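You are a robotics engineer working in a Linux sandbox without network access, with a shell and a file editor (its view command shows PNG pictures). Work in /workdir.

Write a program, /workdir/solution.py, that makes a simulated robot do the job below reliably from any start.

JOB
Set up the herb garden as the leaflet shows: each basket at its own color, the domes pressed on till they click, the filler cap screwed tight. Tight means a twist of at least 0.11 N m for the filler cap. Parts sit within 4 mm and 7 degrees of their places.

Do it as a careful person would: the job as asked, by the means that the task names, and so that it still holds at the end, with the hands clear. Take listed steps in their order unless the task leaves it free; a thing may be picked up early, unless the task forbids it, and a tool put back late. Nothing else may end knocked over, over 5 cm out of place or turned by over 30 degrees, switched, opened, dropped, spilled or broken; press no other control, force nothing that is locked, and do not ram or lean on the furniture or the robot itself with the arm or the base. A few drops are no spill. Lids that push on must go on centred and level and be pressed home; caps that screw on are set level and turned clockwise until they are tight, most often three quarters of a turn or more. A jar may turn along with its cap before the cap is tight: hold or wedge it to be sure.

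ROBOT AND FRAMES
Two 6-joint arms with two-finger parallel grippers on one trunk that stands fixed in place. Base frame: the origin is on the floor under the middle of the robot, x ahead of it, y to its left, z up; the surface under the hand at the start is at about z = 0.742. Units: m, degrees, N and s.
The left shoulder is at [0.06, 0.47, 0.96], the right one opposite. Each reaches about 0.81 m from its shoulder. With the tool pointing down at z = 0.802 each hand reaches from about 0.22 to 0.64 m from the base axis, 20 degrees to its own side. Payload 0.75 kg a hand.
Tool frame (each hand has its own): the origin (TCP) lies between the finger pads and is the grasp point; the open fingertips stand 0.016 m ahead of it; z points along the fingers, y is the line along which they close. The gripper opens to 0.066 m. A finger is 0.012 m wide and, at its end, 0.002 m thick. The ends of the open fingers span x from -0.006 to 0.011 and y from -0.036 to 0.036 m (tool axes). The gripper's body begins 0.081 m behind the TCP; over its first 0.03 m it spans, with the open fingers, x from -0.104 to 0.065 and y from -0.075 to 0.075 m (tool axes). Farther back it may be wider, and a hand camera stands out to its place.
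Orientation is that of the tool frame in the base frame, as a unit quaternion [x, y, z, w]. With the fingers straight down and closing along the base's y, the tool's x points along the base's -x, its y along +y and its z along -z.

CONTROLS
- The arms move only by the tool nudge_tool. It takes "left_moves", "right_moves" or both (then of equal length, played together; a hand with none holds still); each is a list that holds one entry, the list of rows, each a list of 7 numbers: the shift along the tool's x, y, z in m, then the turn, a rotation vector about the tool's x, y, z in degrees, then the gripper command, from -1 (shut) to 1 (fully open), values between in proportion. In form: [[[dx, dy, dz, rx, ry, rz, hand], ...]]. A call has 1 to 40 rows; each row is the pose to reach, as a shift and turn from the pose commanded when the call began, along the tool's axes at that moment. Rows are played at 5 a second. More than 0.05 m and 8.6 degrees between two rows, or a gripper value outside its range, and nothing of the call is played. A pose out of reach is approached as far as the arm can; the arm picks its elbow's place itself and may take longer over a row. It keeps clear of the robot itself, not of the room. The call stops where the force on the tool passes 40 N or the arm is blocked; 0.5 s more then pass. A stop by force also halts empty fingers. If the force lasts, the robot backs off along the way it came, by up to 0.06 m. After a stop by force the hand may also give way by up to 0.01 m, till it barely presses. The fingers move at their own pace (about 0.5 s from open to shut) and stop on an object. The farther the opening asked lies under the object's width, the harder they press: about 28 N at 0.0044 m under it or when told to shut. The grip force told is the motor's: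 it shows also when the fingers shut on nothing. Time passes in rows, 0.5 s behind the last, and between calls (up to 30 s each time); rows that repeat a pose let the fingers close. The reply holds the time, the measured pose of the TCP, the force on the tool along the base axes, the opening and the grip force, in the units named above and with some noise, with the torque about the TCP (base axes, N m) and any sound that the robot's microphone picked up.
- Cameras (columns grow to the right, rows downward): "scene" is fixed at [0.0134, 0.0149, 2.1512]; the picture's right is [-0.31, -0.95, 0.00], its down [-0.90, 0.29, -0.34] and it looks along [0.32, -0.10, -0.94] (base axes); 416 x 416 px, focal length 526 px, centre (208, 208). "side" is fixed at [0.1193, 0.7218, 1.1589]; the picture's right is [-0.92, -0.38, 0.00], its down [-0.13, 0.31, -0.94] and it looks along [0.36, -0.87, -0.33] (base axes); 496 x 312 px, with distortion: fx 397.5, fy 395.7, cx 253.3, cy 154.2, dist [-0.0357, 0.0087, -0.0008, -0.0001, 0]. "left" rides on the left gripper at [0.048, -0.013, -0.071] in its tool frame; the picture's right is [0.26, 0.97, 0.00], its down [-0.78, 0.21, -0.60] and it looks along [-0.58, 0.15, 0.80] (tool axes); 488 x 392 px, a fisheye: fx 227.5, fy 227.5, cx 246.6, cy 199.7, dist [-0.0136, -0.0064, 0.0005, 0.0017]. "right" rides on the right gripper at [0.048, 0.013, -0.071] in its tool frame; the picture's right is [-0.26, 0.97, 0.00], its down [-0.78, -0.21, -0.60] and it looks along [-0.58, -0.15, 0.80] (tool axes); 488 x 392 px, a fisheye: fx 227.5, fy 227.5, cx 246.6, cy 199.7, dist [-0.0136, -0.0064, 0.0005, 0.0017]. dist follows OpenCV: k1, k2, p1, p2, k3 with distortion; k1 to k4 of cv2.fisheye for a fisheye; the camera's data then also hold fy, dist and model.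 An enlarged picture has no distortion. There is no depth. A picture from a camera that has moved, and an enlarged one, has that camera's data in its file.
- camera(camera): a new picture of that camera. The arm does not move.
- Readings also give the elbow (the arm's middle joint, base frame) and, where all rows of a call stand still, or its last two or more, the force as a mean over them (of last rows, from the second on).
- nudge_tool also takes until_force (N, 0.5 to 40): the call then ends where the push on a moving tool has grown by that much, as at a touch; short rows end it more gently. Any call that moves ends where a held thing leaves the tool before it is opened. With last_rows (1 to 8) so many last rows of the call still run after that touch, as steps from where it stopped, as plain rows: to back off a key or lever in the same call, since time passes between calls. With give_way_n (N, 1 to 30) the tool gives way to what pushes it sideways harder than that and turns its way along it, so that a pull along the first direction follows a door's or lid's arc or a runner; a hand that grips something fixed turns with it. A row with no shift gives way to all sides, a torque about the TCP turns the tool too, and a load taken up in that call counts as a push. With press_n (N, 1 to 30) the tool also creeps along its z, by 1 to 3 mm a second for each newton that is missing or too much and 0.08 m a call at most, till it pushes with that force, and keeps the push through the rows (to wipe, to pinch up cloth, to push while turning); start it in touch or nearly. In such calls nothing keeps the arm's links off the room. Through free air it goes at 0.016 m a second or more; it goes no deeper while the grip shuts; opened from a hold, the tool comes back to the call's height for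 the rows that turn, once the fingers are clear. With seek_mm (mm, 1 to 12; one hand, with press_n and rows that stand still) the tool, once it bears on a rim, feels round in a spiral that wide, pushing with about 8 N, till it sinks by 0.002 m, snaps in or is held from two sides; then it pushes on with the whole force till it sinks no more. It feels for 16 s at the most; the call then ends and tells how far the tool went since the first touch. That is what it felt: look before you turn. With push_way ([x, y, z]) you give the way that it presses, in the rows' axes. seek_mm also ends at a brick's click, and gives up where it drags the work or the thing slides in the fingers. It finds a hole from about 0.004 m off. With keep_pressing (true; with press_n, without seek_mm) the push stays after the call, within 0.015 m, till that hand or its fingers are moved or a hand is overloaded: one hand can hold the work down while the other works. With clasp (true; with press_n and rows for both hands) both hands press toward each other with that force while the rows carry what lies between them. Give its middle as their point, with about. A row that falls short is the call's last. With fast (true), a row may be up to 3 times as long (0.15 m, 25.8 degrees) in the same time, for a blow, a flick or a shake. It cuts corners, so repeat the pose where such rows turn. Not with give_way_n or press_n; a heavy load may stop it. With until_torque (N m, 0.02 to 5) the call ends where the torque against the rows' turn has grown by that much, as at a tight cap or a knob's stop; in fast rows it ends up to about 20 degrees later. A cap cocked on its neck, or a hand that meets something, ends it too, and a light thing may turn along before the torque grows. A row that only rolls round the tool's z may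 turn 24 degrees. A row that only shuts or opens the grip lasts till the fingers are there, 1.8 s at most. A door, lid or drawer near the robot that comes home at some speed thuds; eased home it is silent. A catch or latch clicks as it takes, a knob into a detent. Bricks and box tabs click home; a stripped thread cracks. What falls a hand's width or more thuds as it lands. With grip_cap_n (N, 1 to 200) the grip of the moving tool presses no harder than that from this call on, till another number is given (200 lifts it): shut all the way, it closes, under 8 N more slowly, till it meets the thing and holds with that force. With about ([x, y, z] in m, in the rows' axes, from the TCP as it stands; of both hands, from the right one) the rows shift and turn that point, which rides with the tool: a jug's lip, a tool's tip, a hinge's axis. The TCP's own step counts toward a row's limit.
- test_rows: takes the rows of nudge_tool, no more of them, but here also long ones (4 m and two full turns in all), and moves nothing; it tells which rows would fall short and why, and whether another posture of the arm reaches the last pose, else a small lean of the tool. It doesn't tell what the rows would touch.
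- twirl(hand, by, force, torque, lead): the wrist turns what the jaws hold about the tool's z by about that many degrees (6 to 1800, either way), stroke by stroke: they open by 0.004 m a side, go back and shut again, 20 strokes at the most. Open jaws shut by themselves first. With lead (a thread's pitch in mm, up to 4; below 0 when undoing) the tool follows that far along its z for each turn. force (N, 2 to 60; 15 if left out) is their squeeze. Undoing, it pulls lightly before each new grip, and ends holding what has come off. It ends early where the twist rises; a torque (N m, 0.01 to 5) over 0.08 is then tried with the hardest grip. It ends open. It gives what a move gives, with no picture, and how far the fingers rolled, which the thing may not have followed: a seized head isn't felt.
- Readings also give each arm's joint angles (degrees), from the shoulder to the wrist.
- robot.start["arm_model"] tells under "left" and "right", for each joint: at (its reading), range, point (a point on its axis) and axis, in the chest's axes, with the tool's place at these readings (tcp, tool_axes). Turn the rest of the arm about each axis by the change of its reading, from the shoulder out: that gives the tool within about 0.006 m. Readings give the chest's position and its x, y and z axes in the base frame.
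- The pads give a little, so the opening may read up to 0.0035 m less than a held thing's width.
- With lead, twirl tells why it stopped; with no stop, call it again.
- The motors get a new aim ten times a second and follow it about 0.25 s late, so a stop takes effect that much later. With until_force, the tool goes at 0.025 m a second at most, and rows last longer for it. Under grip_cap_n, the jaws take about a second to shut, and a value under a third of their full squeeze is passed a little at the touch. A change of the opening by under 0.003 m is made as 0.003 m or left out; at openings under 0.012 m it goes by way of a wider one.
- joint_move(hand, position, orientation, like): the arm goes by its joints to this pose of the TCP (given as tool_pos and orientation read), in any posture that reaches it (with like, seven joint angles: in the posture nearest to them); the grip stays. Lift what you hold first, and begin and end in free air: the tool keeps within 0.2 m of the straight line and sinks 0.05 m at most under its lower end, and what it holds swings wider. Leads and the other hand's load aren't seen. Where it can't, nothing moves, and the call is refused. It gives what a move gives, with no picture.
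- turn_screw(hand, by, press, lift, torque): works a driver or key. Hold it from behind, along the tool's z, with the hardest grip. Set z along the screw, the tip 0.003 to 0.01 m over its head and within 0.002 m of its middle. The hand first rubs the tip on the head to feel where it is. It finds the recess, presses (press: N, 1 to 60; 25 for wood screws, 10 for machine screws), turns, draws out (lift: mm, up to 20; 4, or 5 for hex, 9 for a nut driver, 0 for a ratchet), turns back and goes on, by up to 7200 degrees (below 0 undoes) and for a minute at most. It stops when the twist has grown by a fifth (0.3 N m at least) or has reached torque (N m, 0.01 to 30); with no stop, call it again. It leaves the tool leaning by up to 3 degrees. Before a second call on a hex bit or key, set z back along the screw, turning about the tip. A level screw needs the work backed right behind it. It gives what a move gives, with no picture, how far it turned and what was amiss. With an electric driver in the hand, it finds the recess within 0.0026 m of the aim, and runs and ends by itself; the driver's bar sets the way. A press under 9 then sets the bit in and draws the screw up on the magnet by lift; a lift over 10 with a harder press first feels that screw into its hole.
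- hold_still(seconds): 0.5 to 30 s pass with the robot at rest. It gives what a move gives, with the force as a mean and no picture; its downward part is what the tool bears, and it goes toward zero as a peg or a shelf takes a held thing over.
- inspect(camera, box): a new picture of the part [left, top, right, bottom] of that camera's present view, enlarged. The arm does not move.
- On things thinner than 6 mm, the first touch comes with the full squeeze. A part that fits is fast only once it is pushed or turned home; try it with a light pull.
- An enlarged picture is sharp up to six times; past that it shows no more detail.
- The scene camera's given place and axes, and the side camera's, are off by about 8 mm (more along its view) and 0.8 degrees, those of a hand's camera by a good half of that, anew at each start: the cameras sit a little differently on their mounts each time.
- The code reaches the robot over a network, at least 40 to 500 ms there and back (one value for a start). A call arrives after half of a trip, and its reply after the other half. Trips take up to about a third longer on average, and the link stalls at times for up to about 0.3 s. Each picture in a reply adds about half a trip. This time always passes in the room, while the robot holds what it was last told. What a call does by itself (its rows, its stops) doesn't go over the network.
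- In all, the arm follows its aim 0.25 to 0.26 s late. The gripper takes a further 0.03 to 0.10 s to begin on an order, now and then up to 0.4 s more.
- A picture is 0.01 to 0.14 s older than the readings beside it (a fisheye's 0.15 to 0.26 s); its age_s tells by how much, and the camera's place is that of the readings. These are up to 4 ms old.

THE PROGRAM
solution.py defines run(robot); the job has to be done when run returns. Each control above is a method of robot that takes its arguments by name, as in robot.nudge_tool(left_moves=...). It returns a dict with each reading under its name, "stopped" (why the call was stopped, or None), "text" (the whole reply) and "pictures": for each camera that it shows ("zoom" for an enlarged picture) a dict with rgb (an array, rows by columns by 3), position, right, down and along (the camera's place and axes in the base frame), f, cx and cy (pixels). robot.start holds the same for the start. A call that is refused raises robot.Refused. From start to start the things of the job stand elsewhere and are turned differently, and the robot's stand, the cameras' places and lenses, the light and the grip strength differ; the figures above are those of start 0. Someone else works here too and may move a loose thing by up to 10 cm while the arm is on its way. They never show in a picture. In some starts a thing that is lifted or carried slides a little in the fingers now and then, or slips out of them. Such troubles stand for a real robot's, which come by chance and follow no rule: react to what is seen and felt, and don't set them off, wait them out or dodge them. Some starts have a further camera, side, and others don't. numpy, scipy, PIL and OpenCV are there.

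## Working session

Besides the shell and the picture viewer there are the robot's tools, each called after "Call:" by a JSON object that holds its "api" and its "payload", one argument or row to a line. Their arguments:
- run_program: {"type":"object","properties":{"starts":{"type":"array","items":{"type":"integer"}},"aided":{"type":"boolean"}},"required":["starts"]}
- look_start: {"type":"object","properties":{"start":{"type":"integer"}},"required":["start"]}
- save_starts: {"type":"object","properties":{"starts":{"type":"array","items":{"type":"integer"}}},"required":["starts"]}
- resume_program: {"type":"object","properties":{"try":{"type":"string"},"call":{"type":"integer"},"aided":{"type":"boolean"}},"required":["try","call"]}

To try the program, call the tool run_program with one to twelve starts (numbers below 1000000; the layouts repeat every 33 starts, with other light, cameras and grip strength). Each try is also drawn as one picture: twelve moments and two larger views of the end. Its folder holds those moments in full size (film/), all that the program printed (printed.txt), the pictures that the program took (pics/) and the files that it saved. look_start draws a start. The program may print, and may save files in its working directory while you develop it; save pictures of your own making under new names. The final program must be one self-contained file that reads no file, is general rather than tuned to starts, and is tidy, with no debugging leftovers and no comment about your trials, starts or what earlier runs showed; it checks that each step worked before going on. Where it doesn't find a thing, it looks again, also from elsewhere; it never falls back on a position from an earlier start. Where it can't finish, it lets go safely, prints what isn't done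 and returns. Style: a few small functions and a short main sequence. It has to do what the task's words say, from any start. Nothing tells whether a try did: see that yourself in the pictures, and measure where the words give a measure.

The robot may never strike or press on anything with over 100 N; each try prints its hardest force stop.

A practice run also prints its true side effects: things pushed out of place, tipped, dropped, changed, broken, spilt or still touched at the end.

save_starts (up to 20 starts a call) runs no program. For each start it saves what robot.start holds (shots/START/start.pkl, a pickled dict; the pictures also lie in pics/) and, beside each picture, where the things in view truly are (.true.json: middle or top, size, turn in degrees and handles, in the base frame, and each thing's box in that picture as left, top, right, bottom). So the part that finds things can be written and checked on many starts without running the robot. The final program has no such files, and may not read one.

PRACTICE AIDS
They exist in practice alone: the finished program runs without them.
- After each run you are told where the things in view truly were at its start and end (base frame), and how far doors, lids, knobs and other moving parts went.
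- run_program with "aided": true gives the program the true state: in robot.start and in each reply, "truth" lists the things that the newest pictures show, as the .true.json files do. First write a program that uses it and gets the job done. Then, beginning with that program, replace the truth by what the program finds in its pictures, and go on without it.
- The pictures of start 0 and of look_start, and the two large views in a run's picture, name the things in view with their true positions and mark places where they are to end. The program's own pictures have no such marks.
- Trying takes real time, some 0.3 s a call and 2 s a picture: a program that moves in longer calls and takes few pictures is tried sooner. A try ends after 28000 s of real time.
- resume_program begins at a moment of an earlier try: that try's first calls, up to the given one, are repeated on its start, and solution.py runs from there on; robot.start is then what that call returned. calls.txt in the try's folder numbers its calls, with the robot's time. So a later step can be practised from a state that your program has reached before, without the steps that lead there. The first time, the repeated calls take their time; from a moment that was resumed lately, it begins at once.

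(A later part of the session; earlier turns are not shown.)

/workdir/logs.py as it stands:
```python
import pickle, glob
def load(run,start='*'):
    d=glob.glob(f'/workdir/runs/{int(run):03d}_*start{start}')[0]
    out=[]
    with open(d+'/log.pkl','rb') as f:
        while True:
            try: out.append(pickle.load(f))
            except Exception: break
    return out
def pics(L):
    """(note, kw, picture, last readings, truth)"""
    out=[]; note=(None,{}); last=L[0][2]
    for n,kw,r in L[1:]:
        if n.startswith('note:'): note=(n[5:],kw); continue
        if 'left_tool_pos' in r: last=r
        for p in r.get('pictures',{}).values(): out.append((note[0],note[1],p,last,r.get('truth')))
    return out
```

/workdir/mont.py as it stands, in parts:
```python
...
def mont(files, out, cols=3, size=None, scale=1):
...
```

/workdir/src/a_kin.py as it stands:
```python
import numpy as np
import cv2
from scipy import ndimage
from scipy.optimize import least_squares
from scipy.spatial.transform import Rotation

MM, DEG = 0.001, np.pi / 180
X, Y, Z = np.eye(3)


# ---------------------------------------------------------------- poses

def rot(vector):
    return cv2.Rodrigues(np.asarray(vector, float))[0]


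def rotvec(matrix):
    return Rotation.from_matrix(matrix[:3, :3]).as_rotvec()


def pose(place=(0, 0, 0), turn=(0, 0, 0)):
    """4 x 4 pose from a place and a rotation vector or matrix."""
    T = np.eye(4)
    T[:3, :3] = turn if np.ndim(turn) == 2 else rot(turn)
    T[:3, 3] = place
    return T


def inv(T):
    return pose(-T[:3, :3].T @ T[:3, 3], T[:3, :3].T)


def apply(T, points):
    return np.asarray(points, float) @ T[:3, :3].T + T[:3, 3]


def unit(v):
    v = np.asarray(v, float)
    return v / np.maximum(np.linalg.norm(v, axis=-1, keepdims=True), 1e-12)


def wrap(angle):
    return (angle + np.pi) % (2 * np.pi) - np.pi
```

View /workdir/v/a.png

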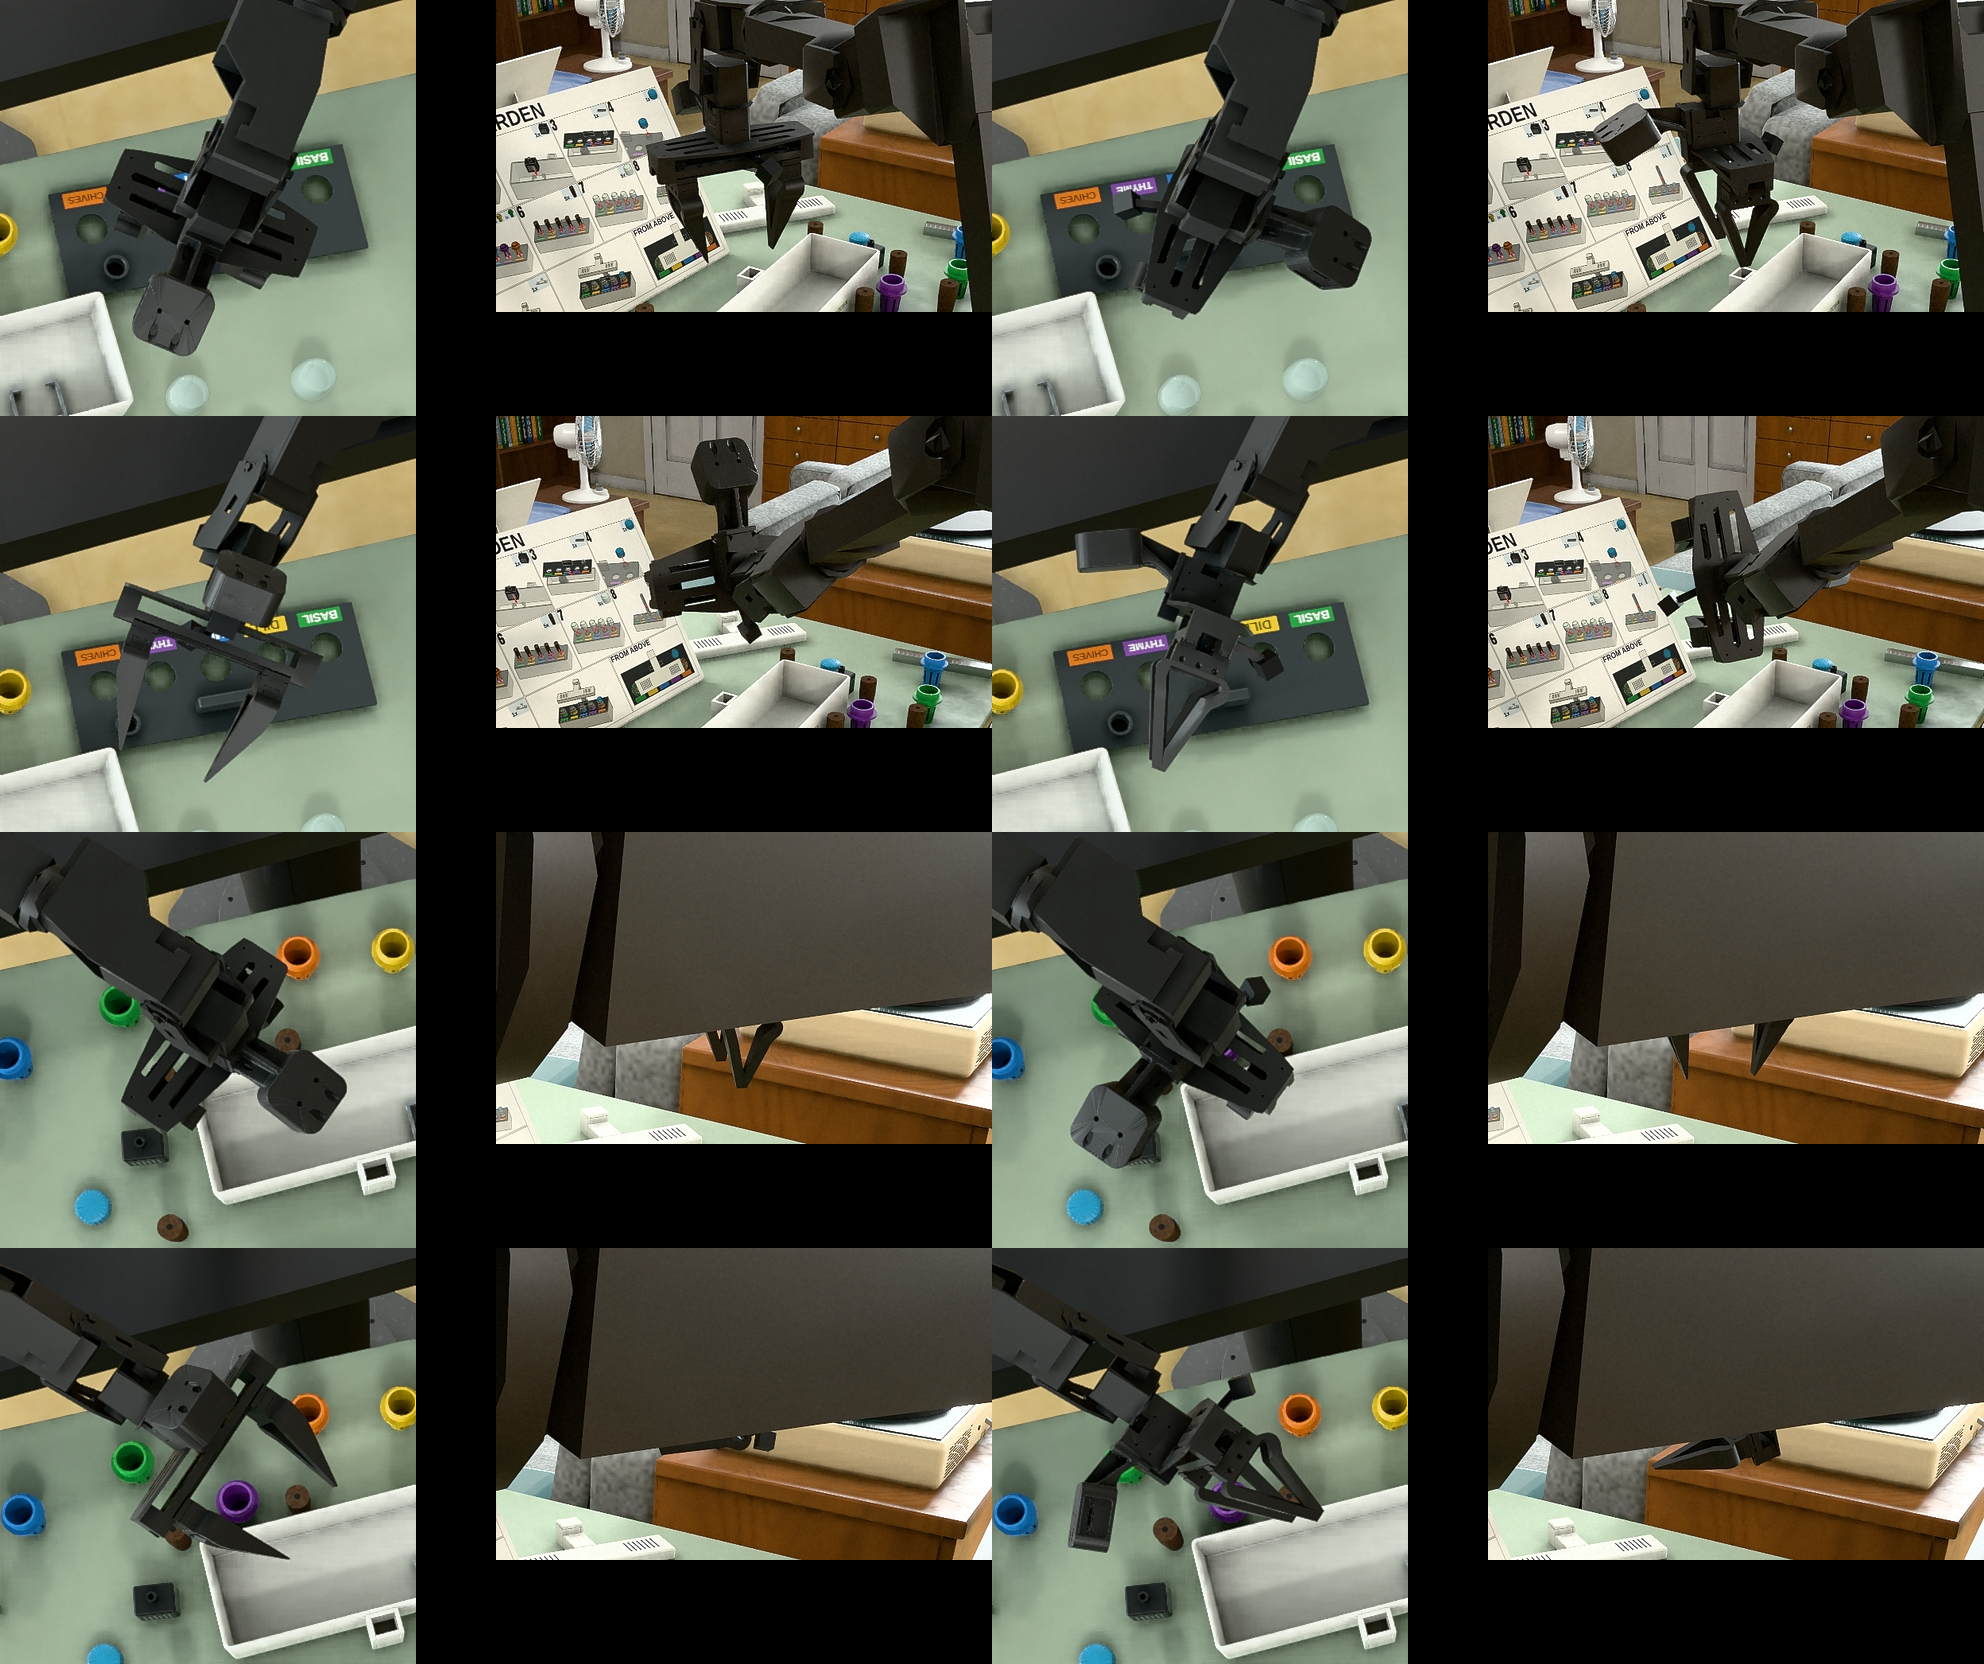

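View /workdir/v/b.png

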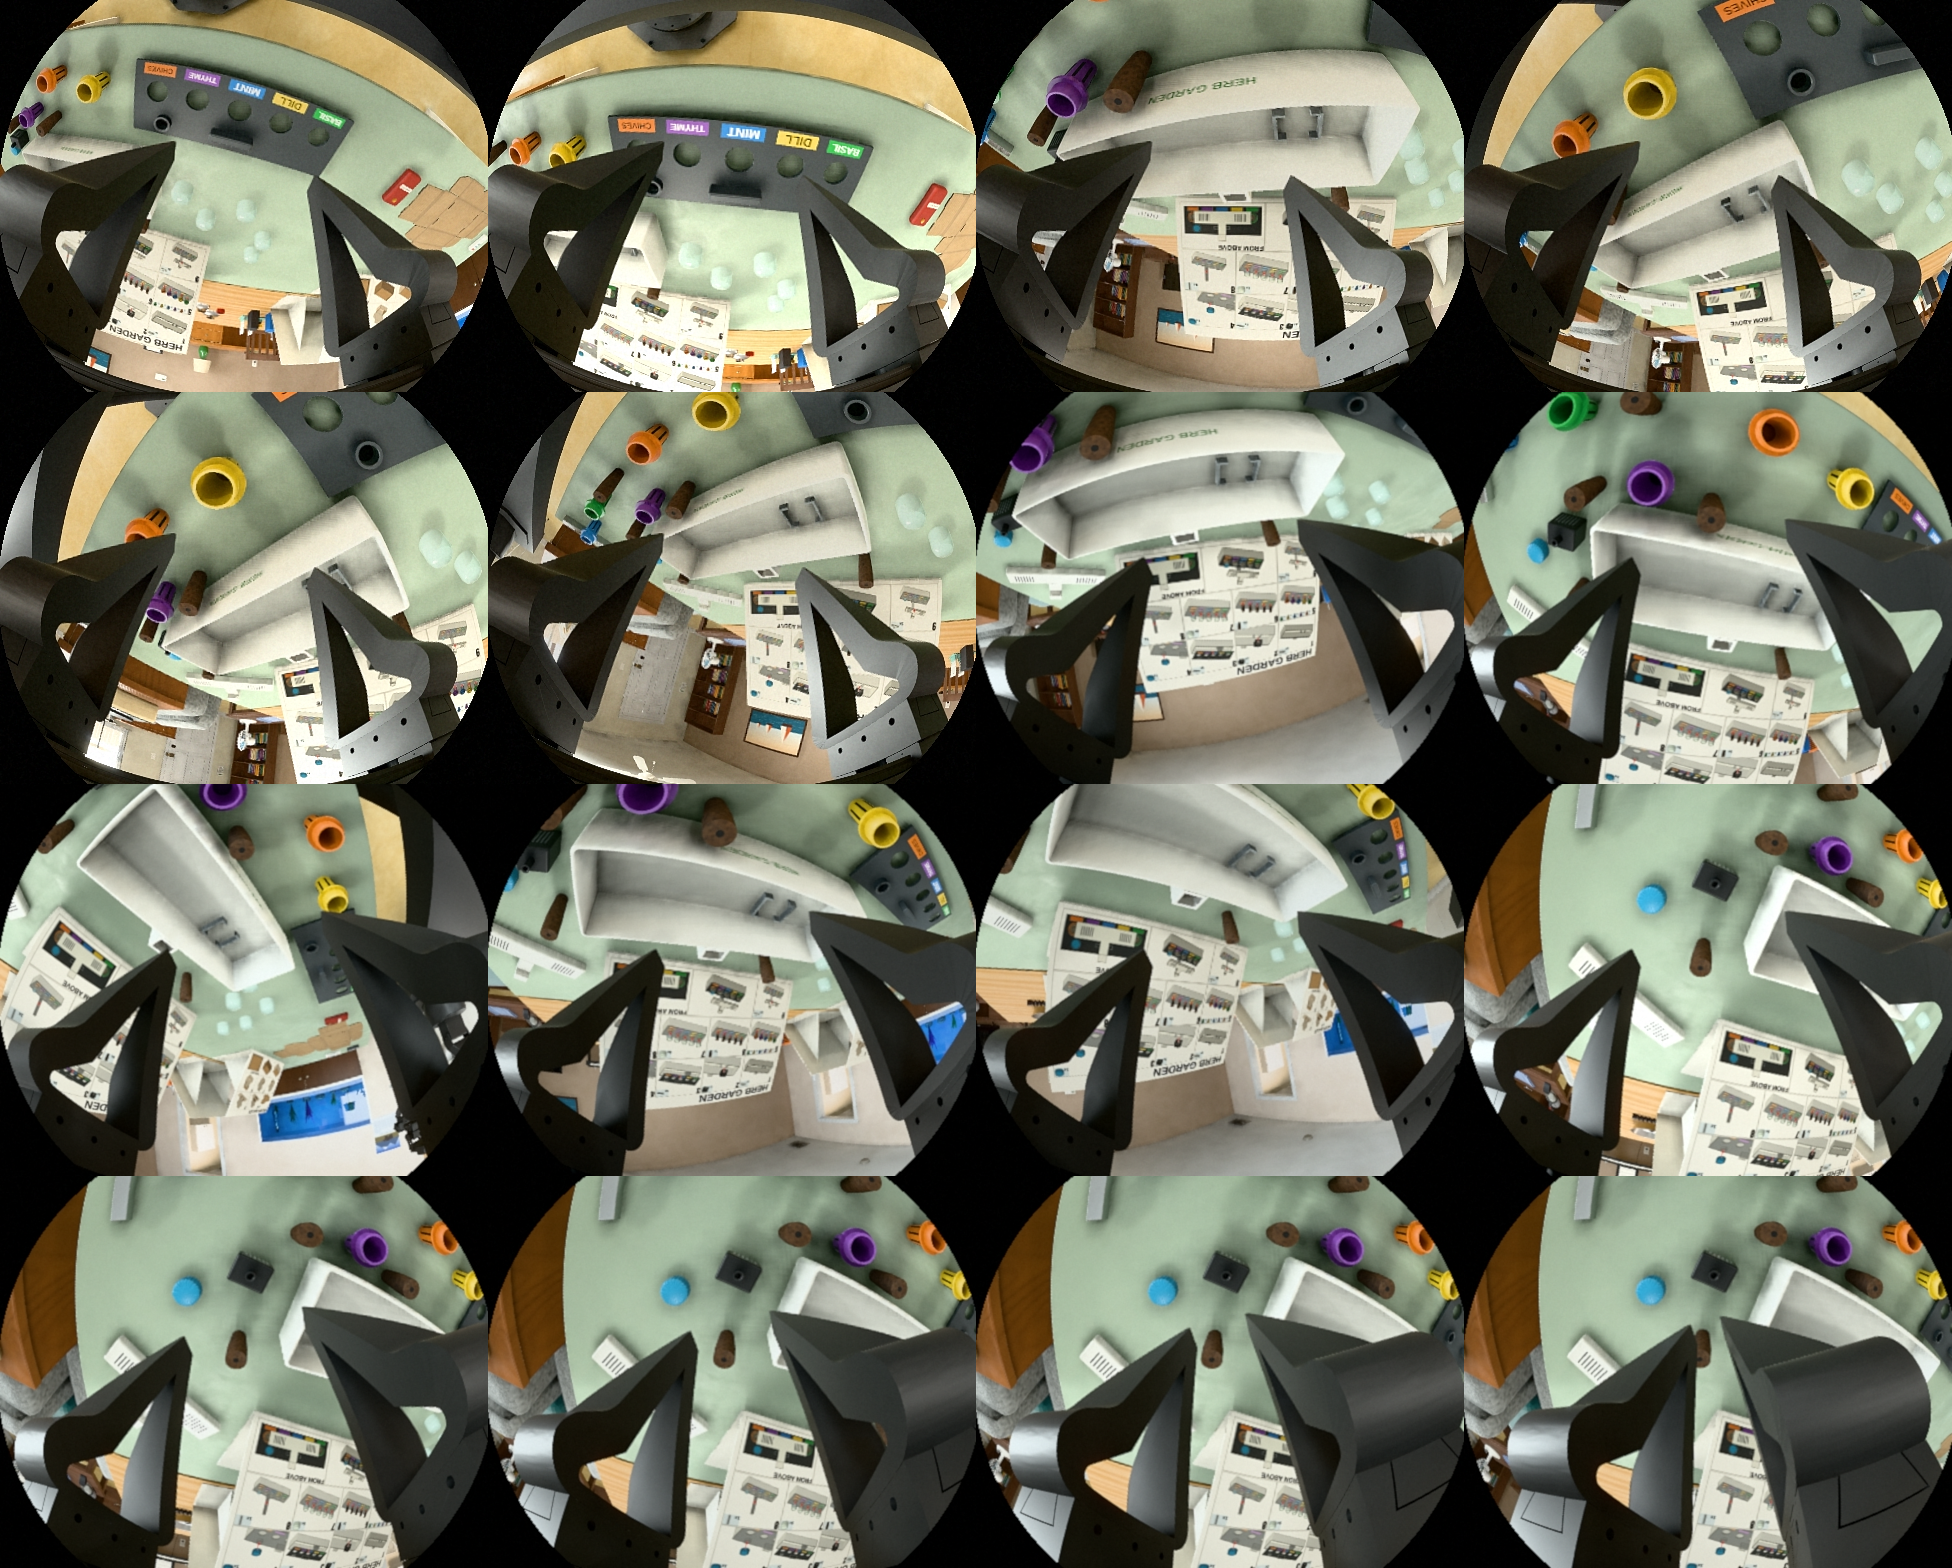

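```bash
cd /workdir && python3 - <<'E'
import logs, mont, cv2
ims=[]
for s in (0,5,8,2):
    P=logs.pics(logs.load(6,s))
    for nm,cam in (('socket','scene'),('socket','side'),('dome','side'),('garden pump','side')):
        for n,kw,p,r,t in P:
            if n=='part' and kw['name']==nm and kw['cam']==cam: ims.append(p['rgb'][:,:,::-1].copy()); break
mont.mont(ims,'v/a.png',4)
E
```

```text
(no output)
```

View /workdir/v/a.png

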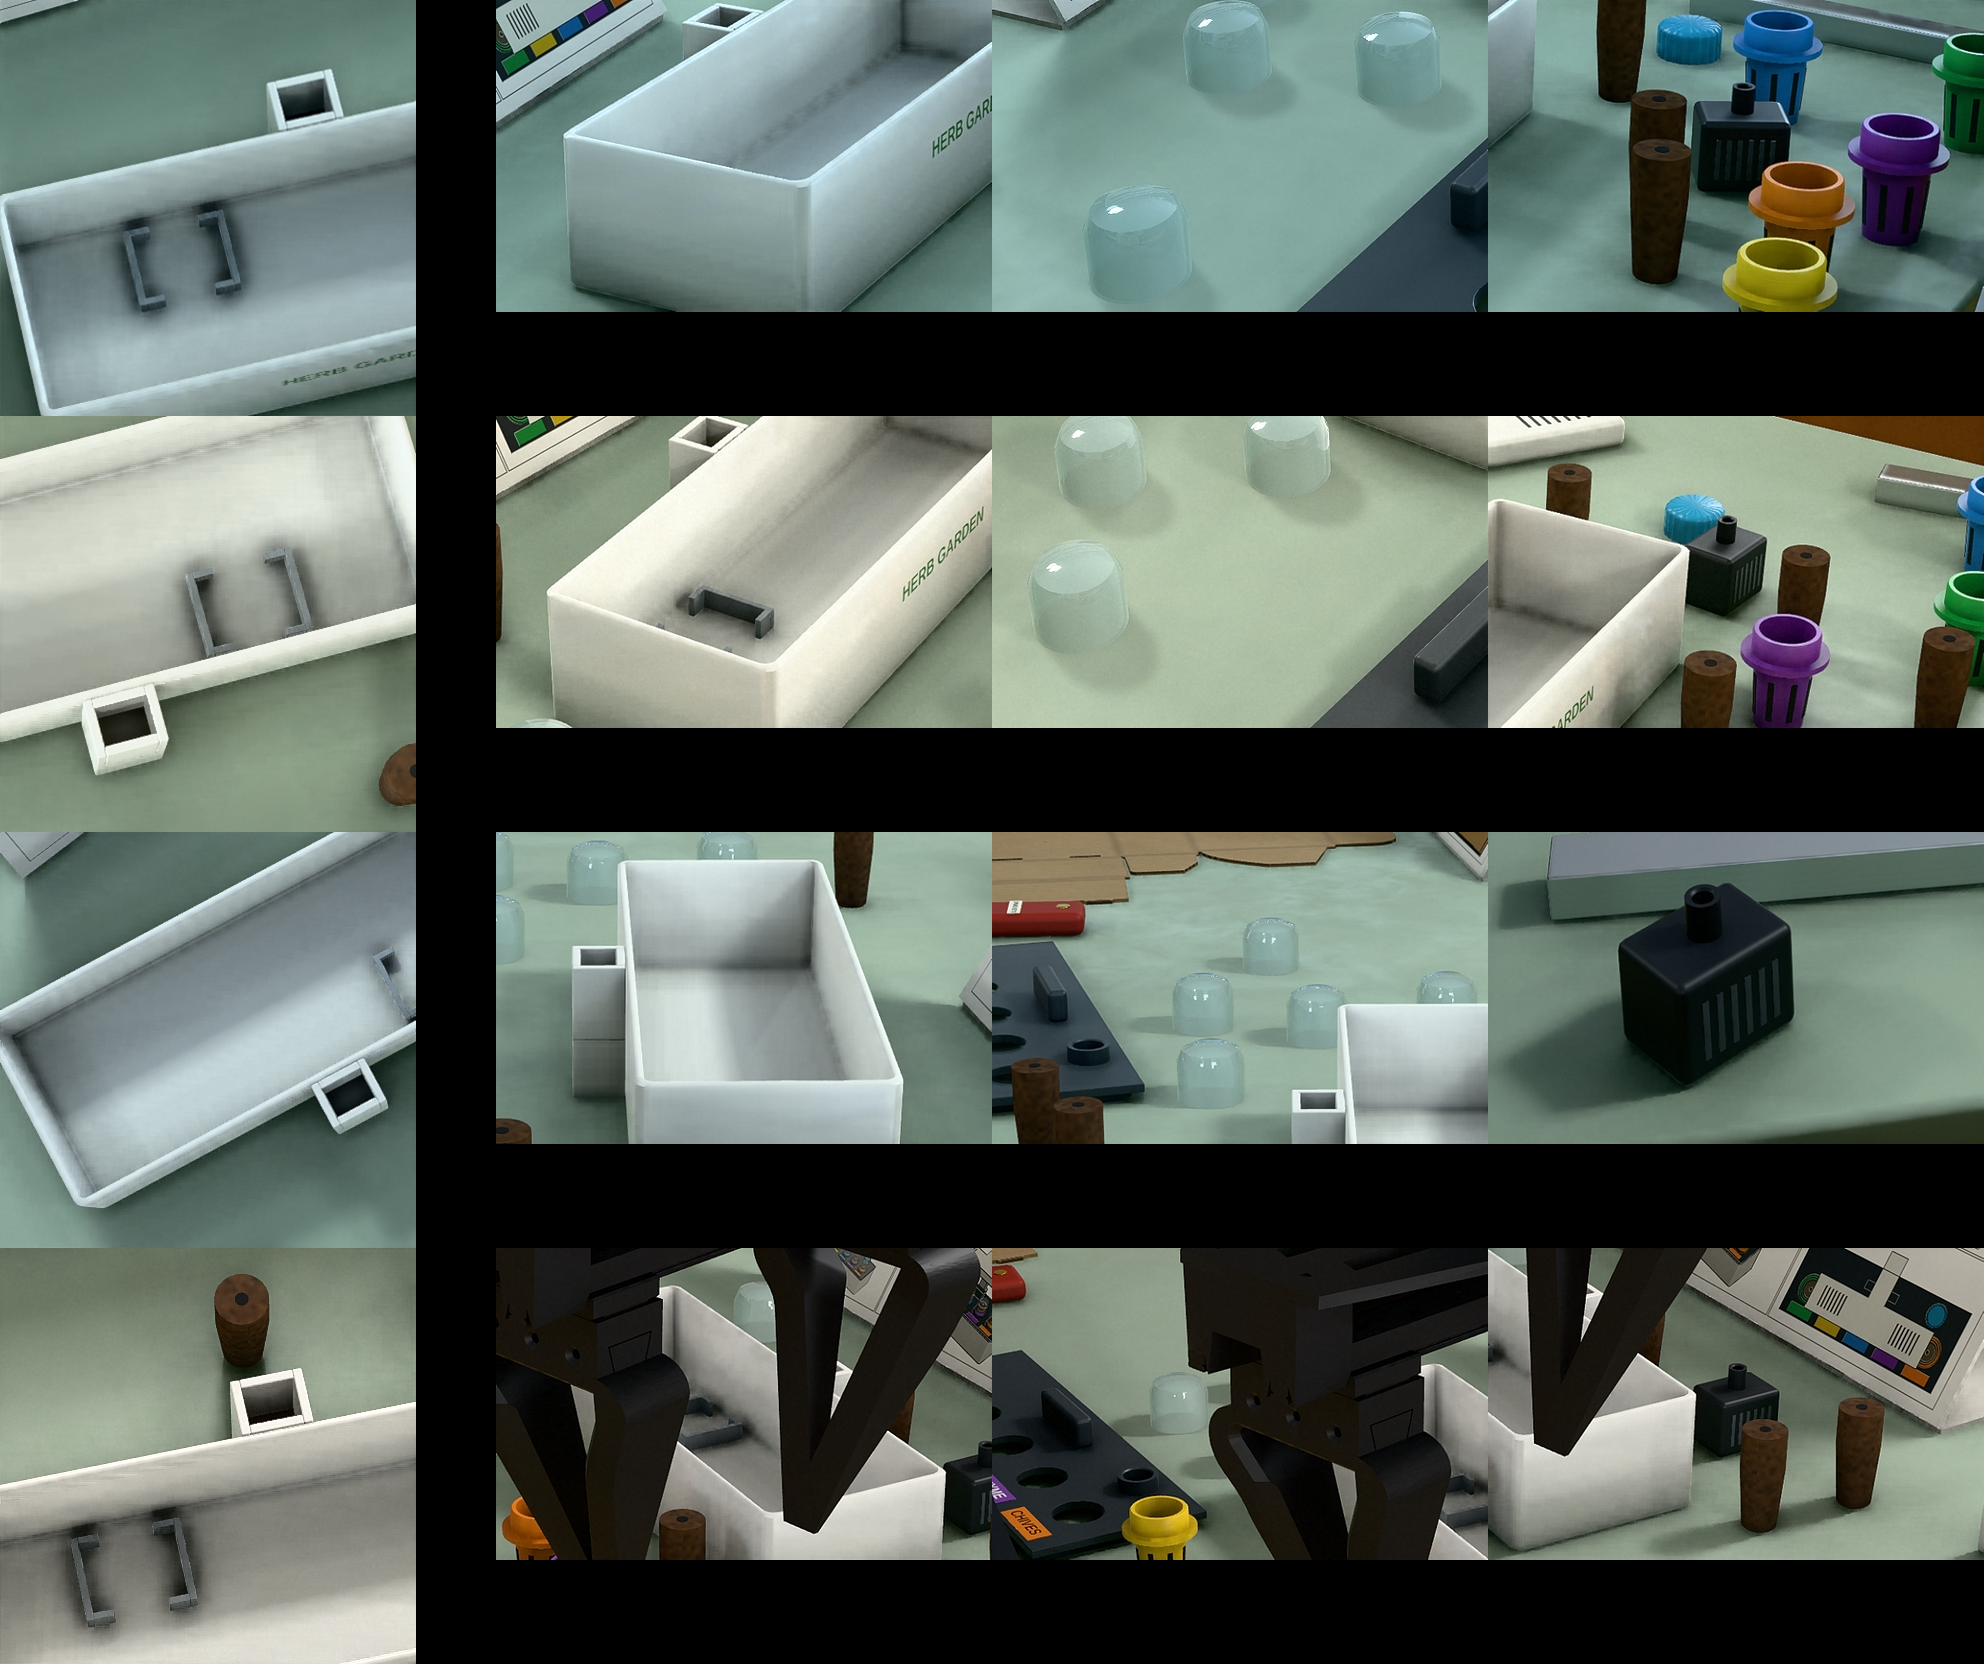

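```bash
cd /workdir && cat > src/b_shape.py <<'E'


# ---------------------------------------------------------------- shapes

class Solid:
    """Convex body, given by its corners in mm."""

    def __init__(self, corners):
        self.corners = np.asarray(corners, float) * MM
        self.planes = np.unique(ConvexHull(self.corners).equations.round(6), axis=0)
        self.middle = (self.corners.max(0) + self.corners.min(0)) / 2
        self.radius = np.linalg.norm(self.corners - self.middle, axis=1).max()

    def distance(self, points):
        return (points @ self.planes[:, :3].T + self.planes[:, 3]).max(-1)

    def hides(self, points, eye, margin):
        """Which points cannot be seen from the eye, with the body grown by the margin."""
        start = points @ self.planes[:, :3].T + self.planes[:, 3] - margin
        rate = (eye - points) @ self.planes[:, :3].T
        cross = -start / np.where(np.abs(rate) < 1e-12, 1e-12, rate)
        enter = np.where(rate < 0, cross, 0).max(1)
        leave = np.where(rate >= 0, cross, 1).min(1)
        return np.maximum(enter, 0) < np.minimum(leave, 1)


def box(x0, x1, y0, y1, z0, z1):
    return Solid([(x, y, z) for x in (x0, x1) for y in (y0, y1) for z in (z0, z1)])


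def cone(r0, z0, r1, z1, x=0, y=0):
    turns = np.arange(16) * np.pi / 8
    return Solid([(x + r * np.cos(a), y + r * np.sin(a), z) for r, z in ((r0, z0), (r1, z1)) for a in turns])


class Shape:
    """A part's bodies and the edges that it shows in a picture; sizes are given in mm.

    Each edge point has a tangent and an outward direction. Its step tells whether the picture
    gets darker (-1) or brighter (+1) outward, or 0 where that depends on the background.
    """

    def __init__(self, *solids):
        self.solids, self.sides = list(solids), []
        self.edges = np.zeros((0, 10))

    def add(self, points, tangents, outward, step):
        columns = [np.broadcast_to(c, (len(points), 3)) for c in (points * MM, tangents, outward)]
        self.edges = np.vstack([self.edges, np.column_stack(columns + [np.full(len(points), step)])])

    def line(self, a, b, count, outward=Z, step=0):
        a, b = np.array(a, float), np.array(b, float)
        self.add(a + (np.arange(count)[:, None] + 0.5) / count * (b - a), unit(b - a), outward, step)

    def frame(self, x0, x1, y0, y1, z, counts, step=0, gap=0):
        self.line((x0 + gap, y0, z), (x1 - gap, y0, z), counts[0], -Y, step)
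        self.line((x0 + gap, y1, z), (x1 - gap, y1, z), counts[0], Y, step)
        self.line((x0, y0 + gap, z), (x0, y1 - gap, z), counts[1], -X, step)
        self.line((x1, y0 + gap, z), (x1, y1 - gap, z), counts[1], X, step)

    def circle(self, r, z, count, x=0, y=0, step=0):
        a = (np.arange(count) + 0.5) * 2 * np.pi / count
        out = np.column_stack([np.cos(a), np.sin(a), 0 * a])
        self.add(out * r + (x, y, z), np.cross(Z, out), out, step)

    def side(self, a, ra, b, rb, count, step=0):
        """Outline of a round or tapered rod from a to b."""
        self.sides.append((np.array(a) * MM, ra * MM, np.array(b) * MM, rb * MM, count, step))

    def block(self, x0, x1, y0, y1, z0, z1, r, counts, step=0):
        """A box whose edges are rounded by r; its outline is that of twelve rods."""
        low, high = np.array([x0, y0, z0]) + r, np.array([x1, y1, z1]) - r
        inner = [np.where(np.array(c), high, low) for c in np.ndindex(2, 2, 2)]
        self.solids.append(Solid([c + s * r * axis for c in inner for axis in np.eye(3) for s in (-1, 1)]))
        for a in inner:
            for axis in range(3):
                if a[axis] == low[axis] and counts[axis]:
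                    self.side(a, r, np.where(np.arange(3) == axis, high, a), r, counts[axis], step)

    def seen_from(self, eye):
        """Rows of point, tangent, outward direction and step, for an eye in the part's frame."""
        rows = [self.edges]
        for a, ra, b, rb, count, step in self.sides:
            length = np.linalg.norm(b - a)
            axis = (b - a) / length
            height = (eye - a) @ axis
            toward = eye - a - height * axis
            cos = np.clip((ra + (rb - ra) * height / length) / max(np.linalg.norm(toward), 1e-9), -1, 1)
            toward = unit(toward)
            across = np.sqrt(1 - cos * cos) * cross(axis, toward)
            share = (np.arange(count)[:, None] + 0.5) / count
            for out in (cos * toward + across, cos * toward - across):
                p, q = a + ra * out, b + rb * out
                row = np.empty((count, 10))
                row[:, :3], row[:, 3:6], row[:, 6:9], row[:, 9] = p + share * (q - p), unit(q - p), out, step
                rows.append(row)
        return np.vstack(rows)

    def hides(self, points, eye, margin):
        hidden = np.zeros(len(points), bool)
        for solid in self.solids:
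            hidden |= solid.hides(points, eye, margin)
        return hidden
E
cat > src/c_view.py <<'E'


# ---------------------------------------------------------------- pictures

class View:
    """A picture with its lens; T is the camera's pose as far as it is known."""

    def __init__(self, picture):
        self.rgb = np.asarray(picture['rgb'], np.float32)
        self.size = np.array(self.rgb.shape[1::-1])
        self.f = np.array([picture['f'], picture.get('fy', picture['f'])])
        self.centre = np.array([picture['cx'], picture['cy']]) - 0.5
        self.fisheye = picture['dist'] if picture.get('model') == 'fisheye' else None
        axes = np.column_stack([picture['right'], picture['down'], picture['along']])
        self.given = pose(picture['position'], Rotation.from_matrix(axes).as_matrix())
        self.T = self.given

    def project(self, points):
        """Pixels of points in the camera's frame."""
        flat, depth = points[..., :2], points[..., 2:]
        if self.fisheye is None:
            return self.centre + self.f * flat / np.maximum(depth, 1e-3)
        r = np.hypot(flat[..., :1], flat[..., 1:]) + 1e-12
        angle = np.arctan2(r, depth)
        return self.centre + self.f * flat * (self.bend(angle) * angle / r)

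    def bend(self, angle):
        k, square = self.fisheye, np.minimum(angle, 1.4) ** 2
        return 1 + square * (k[0] + square * (k[1] + square * (k[2] + square * k[3])))

    def rays(self, pixels):
        flat = (np.asarray(pixels, float) - self.centre) / self.f
        if self.fisheye is None:
            return unit(np.concatenate([flat, np.ones_like(flat[..., :1])], -1))
        angle = r = np.linalg.norm(flat, axis=-1, keepdims=True) + 1e-12
        for _ in range(4):
            angle = r / self.bend(angle)
        return np.concatenate([flat / r * np.sin(angle), np.cos(angle)], -1)

    def shows(self, pixels, border=3):
        inside = ((pixels > border) & (pixels < self.size - 1 - border)).all(-1)
        if self.fisheye is not None:
            inside &= np.linalg.norm(pixels - self.centre, axis=-1) < 0.49 * self.size[0] - border
        return inside

    def sample(self, pixels, image=None):
        image = self.rgb if image is None else image
        grid = np.asarray(pixels, np.float32).reshape(len(pixels), -1, 2)
        values = cv2.remap(image, grid, None, cv2.INTER_LINEAR, borderMode=cv2.BORDER_REPLICATE)
        return values.reshape(np.shape(pixels)[:-1] + image.shape[2:])

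    def outline(self, edges, T):
        """Pixels and outward normals of edge points of a part whose pose in the camera is T."""
        points = apply(T, edges[:, :3])
        pixels = self.project(points)
        along = unit(self.project(points + 1e-4 * edges[:, 3:6] @ T[:3, :3].T) - pixels)
        outward = self.project(points + 1e-4 * edges[:, 6:9] @ T[:3, :3].T) - pixels
        normals = along[:, ::-1] * (1, -1)
        return pixels, normals * np.where((normals * outward).sum(1) < 0, -1, 1)[:, None]

    def steps(self, pixels, normals, signs, reach):
        """Offsets and strengths of the colour steps along each normal, a row for each point."""
        offsets = np.arange(-np.ceil(reach) - 1.5, np.ceil(reach) + 1.6, 0.5)
        line = pixels[:, None] + offsets[:, None] * normals[:, None]
        along = (normals[:, ::-1] * (1, -1))[:, None]
        colours = sum(self.sample(line + k * along) for k in (-1, 0, 1)) / 3
        colours = ndimage.gaussian_filter1d(colours, 0.8, axis=1, mode='nearest')
        slope = colours[:, 2:] - colours[:, :-2]
        light = slope.mean(2)
        size = np.sqrt(light ** 2 + 2 * slope.var(2))
        before, here, after = size[:, :-2], size[:, 1:-1], size[:, 2:]
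        peak = (here > before) & (here >= after) & (light[:, 1:-1] * signs[:, None] >= 0)
        shift = 0.25 * (after - before) / np.maximum(2 * here - before - after, 1e-6)
        strength = np.where(peak, here / (colours[:, 2:-2].mean(2) + 40), 0)
        return offsets[2:-2] + np.clip(shift, -0.5, 0.5), strength
E
python3 - <<'E'
s=open('src/a_kin.py').read()
s=s.replace("from scipy.spatial.transform","from scipy.spatial import ConvexHull\nfrom scipy.spatial.transform")
s=s.replace("def wrap(","def cross(a, b):\n    return np.array([a[1] * b[2] - a[2] * b[1], a[2] * b[0] - a[0] * b[2], a[0] * b[1] - a[1] * b[0]])\n\n\ndef wrap(")
open('src/a_kin.py','w').write(s)
s=open('src/b_shape.py').read().replace("cross = -start","meet = -start").replace("cross, 0)","meet, 0)").replace("cross, 1)","meet, 1)")
open('src/b_shape.py','w').write(s)
E
cat > geo.py <<'E'
"""offline: joint fit of part geometry, part poses and camera poses"""
import sys
for f in ('a_kin','b_shape','c_view'): exec(open(f'/workdir/src/{f}.py').read())
import logs, mont, pickle
np.set_printoptions(precision=2,suppress=True,linewidth=200)
G=dict(
 tank=dict(h=66,w=3,sx=15.5,sy0=55,sy1=80,sz=64,ix=11.7,iy0=58.8,iy1=76.2,cx=-80,cy=20,cix=21,ciy=16,cw=3,cz=13,cl=11),
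 deck=dict(t0=4,t1=9,pitch=55,hy=-8,hr=15,lx=21,ly0=-49,ly1=-33,nx=100,ny=33,nr=12,ni=9,nz=19,gx=28,gy0=25,gy1=37,gz=31),
 basket=dict(h=50,ro=16,ri=13,rf=20,f0=37,f1=40,r0=11.5,r1=14),
 sponge=dict(h=56,rt=11.8,rm=11.8,zm=42,r0=9,rs=3),
 pump=dict(x=20,y=15,h=34,nr=5,ni=3,nz=46),
 post=dict(x=11,y=8,l=80),
 cap=dict(r=16.3,h=16),
 lamp=dict(x=110,y0=-58.5,y1=-15,h=14,ax=14,ah=14,sx=15,sy0=34,sy1=58.5,sh=31,vx=58,vp=6.5,vy0=-49,vy1=-25),
)
def build(k,g):
    g=type('o',(),g)
    if k=='tank':
        w=g.w
        s=Shape(box(-150,150,-55,w-55,0,g.h),box(-150,150,55-w,55,0,g.h),box(-150,w-150,-55,55,0,g.h),box(150-w,150,-55,55,0,g.h),box(-150,150,-55,55,0,3),box(-g.sx,g.sx,g.sy0,g.sy1,0,g.sz))
        s.frame(-150,150,-55,55,g.h,(30,12),gap=6); s.frame(w-150,150-w,w-55,55-w,g.h,(30,12),1,gap=6); s.frame(-150,150,-55,55,0,(20,8),gap=6)
        s.frame(-g.ix,g.ix,g.iy0,g.iy1,g.sz,(6,5),1,gap=1)
        s.line((-g.sx,g.sy1,g.sz),(g.sx,g.sy1,g.sz),6,Y)
        for e in (-1,1):
            s.line((e*g.sx,g.sy0+2,g.sz),(e*g.sx,g.sy1,g.sz),5,e*X); s.line((e*g.sx,g.sy1,5),(e*g.sx,g.sy1,g.sz),5,e*X)
            s.line((g.cx+e*g.cix,g.cy-g.ciy,g.cz),(g.cx+e*g.cix,g.cy+g.ciy,g.cz),6,-e*X)
            s.line((g.cx+e*(g.cix+g.cw),g.cy-g.ciy,g.cz),(g.cx+e*(g.cix+g.cw),g.cy+g.ciy,g.cz),6,e*X)
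            for f in (-1,1):
                s.line((g.cx+e*(g.cl+2),g.cy+f*g.ciy,g.cz),(g.cx+e*(g.cix-1),g.cy+f*g.ciy,g.cz),3,-f*Y)
                s.line((g.cx+e*(g.cl+2),g.cy+f*(g.ciy+g.cw),g.cz),(g.cx+e*(g.cix+1),g.cy+f*(g.ciy+g.cw),g.cz),3,f*Y)
                s.line((g.cx+e*g.cl,g.cy+f*g.ciy,g.cz),(g.cx+e*g.cl,g.cy+f*(g.ciy+g.cw),g.cz),1,-e*X)
    if k=='deck':
        s=Shape(box(-150,150,-55,55,g.t0,g.t1),cone(g.nr,g.t1,g.nr,g.nz,g.nx,g.ny))
        s.frame(-150,150,-55,55,g.t1,(30,12),gap=2); s.frame(-150,150,-55,55,g.t0,(15,6),gap=2)
        for i in range(-2,3):
            s.circle(g.hr,g.t1,16,i*g.pitch,g.hy); s.frame(i*g.pitch-g.lx,i*g.pitch+g.lx,g.ly0,g.ly1,g.t1+0.2,(6,3),-1,gap=1)
        s.circle(g.nr,g.nz,16,g.nx,g.ny); s.circle(g.ni,g.nz,16,g.nx,g.ny)
        s.block(-g.gx,g.gx,g.gy0,g.gy1,g.t1-4,g.gz,2.5,(8,2,3))
    if k=='basket':
        s=Shape(cone(g.r0,0,g.r1,g.f0),cone(g.rf,g.f0,g.rf,g.f1),cone(g.ro,g.f1,g.ro,g.h))
        s.circle(g.ro,g.h,24); s.circle(g.ri,g.h,24); s.circle(g.rf,g.f0,32); s.circle(g.rf,g.f1,32); s.circle(g.r0,0,16)
        s.side((0,0,0),g.r0,(0,0,g.f0),g.r1,8); s.side((0,0,g.f1),g.ro,(0,0,g.h),g.ro,3)
    if k=='sponge':
        s=Shape(cone(g.r0,0,g.rm,g.zm),cone(g.rm,g.zm,g.rt,g.h))
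        s.circle(g.rt,g.h,24); s.circle(g.r0,0,16,step=1); s.circle(g.rs,g.h+.1,8,step=1)
        s.side((0,0,0),g.r0,(0,0,g.zm),g.rm,8); s.side((0,0,g.zm),g.rm,(0,0,g.h),g.rt,4)
    if k=='pump':
        s=Shape(cone(g.nr,g.h,g.nr,g.nz)); s.block(-g.x,g.x,-g.y,g.y,0,g.h,2.5,(8,6,6),1)
        s.circle(g.nr,g.nz,12); s.circle(g.ni,g.nz,8); s.side((0,0,g.h),g.nr,(0,0,g.nz),g.nr,3)
    if k=='post':
        s=Shape(); s.block(-g.x,g.x,-g.l,g.l,0,2*g.y,0.5,(5,20,4))
    if k=='cap':
        s=Shape(cone(g.r,0,g.r,g.h)); s.circle(g.r,0,32); s.circle(g.r-0.5,g.h,32); s.side((0,0,0),g.r,(0,0,g.h-1),g.r,4)
    if k=='lamp':
        s=Shape(); s.block(-g.x,g.x,g.y0,g.y1,0,g.h,3,(30,8,2)); s.block(-g.ax,g.ax,g.y1-3,g.sy0+3,0,g.ah,2,(0,8,0)); s.block(-g.sx,g.sx,g.sy0,g.sy1,0,g.sh,0.7,(6,5,5))
    return s
KEYS={'tank':'tank','deck':'deck','basket':'basket','sponge':'sponge','pump':'pump','post':'post','cap':'cap','grow':'lamp'}
def truepose(t):
    k=[v for n,v in KEYS.items() if n in t['name']][0]
    T=pose((*t['centre'][:2],t['foot_top_z'][0]),Z*t['yaw']*DEG)
    if k=='tank': T=T@pose((0,-0.0125,0))
    return k,T
def draw(v,items,scale=2):
    im=cv2.resize(v.rgb[:,:,::-1].astype(np.uint8),None,fx=scale,fy=scale,interpolation=cv2.INTER_CUBIC)
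    for px,col in items:
        for p in px: cv2.circle(im,tuple(int(a) for a in ((p+0.5)*scale-0.5)*16),14,col,-1,cv2.LINE_AA,4)
    return im
def visible(v,Tc,objs,i,S):
    k,T=objs[i]; A=inv(Tc)@T; eye=inv(A)[:3,3]; E=S[k].seen_from(eye)
    px,n=v.outline(E,A); ok=v.shows(px)&(apply(A,E[:,:3])[:,2]>0)
    if ok.any():
        ok&=~S[k].hides(E[:,:3],eye,-0.15*MM)
        for j,(k2,T2) in enumerate(objs):
            if j!=i: B=inv(T2)@T; ok&=~S[k2].hides(apply(B,E[:,:3]),apply(B,eye),1*MM)
    return E,px,n,ok
if __name__=='__main__':
  S={k:build(k,g) for k,g in G.items()}
  D=[]
  for st in (0,5,8,2):
    L=logs.load(6,st); objs=[truepose(t) for t in L[0][2]['truth']]
    for cam in ('scene','side'):
        V=[(kw['name'],View(p)) for n,kw,p,r,t in logs.pics(L) if n=='part' and kw['cam']==cam and kw['name']!='leaflet']
        if st==2 and cam=='side': V=[(kw['camera'],View(r['pictures']['zoom'])) for n,kw,r in logs.load(4) if n=='inspect' and kw['camera']=='side'][1:]
        # coarse turn of the camera
        best=None; T0=V[0][1].T
        x=np.zeros(2)
        for span,stepd,sig in ((2.5,0.1,0.08),(0.2,0.02,0.02)):
            g=np.arange(-span,span+1e-9,stepd)*DEG; sc=np.zeros((len(g),len(g))); Tc=T0@pose(turn=(x[1],-x[0],0))
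            for nm,v in V:
                gm=np.sqrt((cv2.Sobel(v.rgb,-1,1,0)**2+cv2.Sobel(v.rgb,-1,0,1)**2).sum(2)); gm=np.minimum(gm,150); gm=cv2.GaussianBlur(gm,(0,0),max(v.f[0]*sig*DEG,.5)); gm-=gm.mean()
                px=np.vstack([(lambda a:a[1][a[3]])(visible(v,Tc,objs,i,S)) for i in range(len(objs))])[::2]
                if not len(px): continue
                d=np.stack(np.meshgrid(g,g,indexing='ij'),-1).reshape(-1,1,2)*v.f[0]
                sc+=(v.sample(px+d,gm)*v.shows(px+d)).sum(1).reshape(sc.shape)
            i,j=np.unravel_index(sc.argmax(),sc.shape); x+=(g[i],g[j])
        print(st,cam,x/DEG)
        D.append(dict(st=st,cam=cam,V=V,T0=T0,T=T0@pose(turn=(x[1],-x[0],0)),objs=objs))
  pickle.dump([{**d,'V':[(n,v.__dict__) for n,v in d['V']]} for d in D],open('geo0.pkl','wb'))
  ims=[]
  for d in (D[0],D[3],D[4]):
    for nm,v in d['V']:
        if any(a in nm for a in ('tank','deck','grow')):
            ims.append(draw(v,[((lambda a:a[1][a[3]])(visible(v,d['T'],d['objs'],i,S)),(0,0,255)) for i in range(16)],1.3))
  mont.mont(ims,'v/a.png',3)
E
time python3 geo.py
```

```text
0 scene [0.48 0.16]
0 side [ 0.08 -0.62]
5 scene [-0.36 -0.08]
5 side [-0.38 -0.42]
8 scene [ 0.34 -0.32]
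8 side [-0.5 -0.2]
2 scene [-0.12  0.9 ]Traceback (most recent call last):
  File "/workdir/geo.py", line 83, in <module>
    if st==2 and cam=='side': V=[(kw['camera'],View(r['pictures']['zoom'])) for n,kw,r in logs.load(4) if n=='inspect' and kw['camera']=='side'][1:]
                                                                                          ~~~~~~~~~^^^
  File "/workdir/logs.py", line 5, in load
    with open(d+'/log.pkl','rb') as f:
         ~~~~^^^^^^^^^^^^^^^^^^^
FileNotFoundError: [Errno 2] No such file or directory: '/workdir/runs/004_start2/log.pkl'

real	0m5.201s
user	0m5.058s
sys	0m0.343s
```

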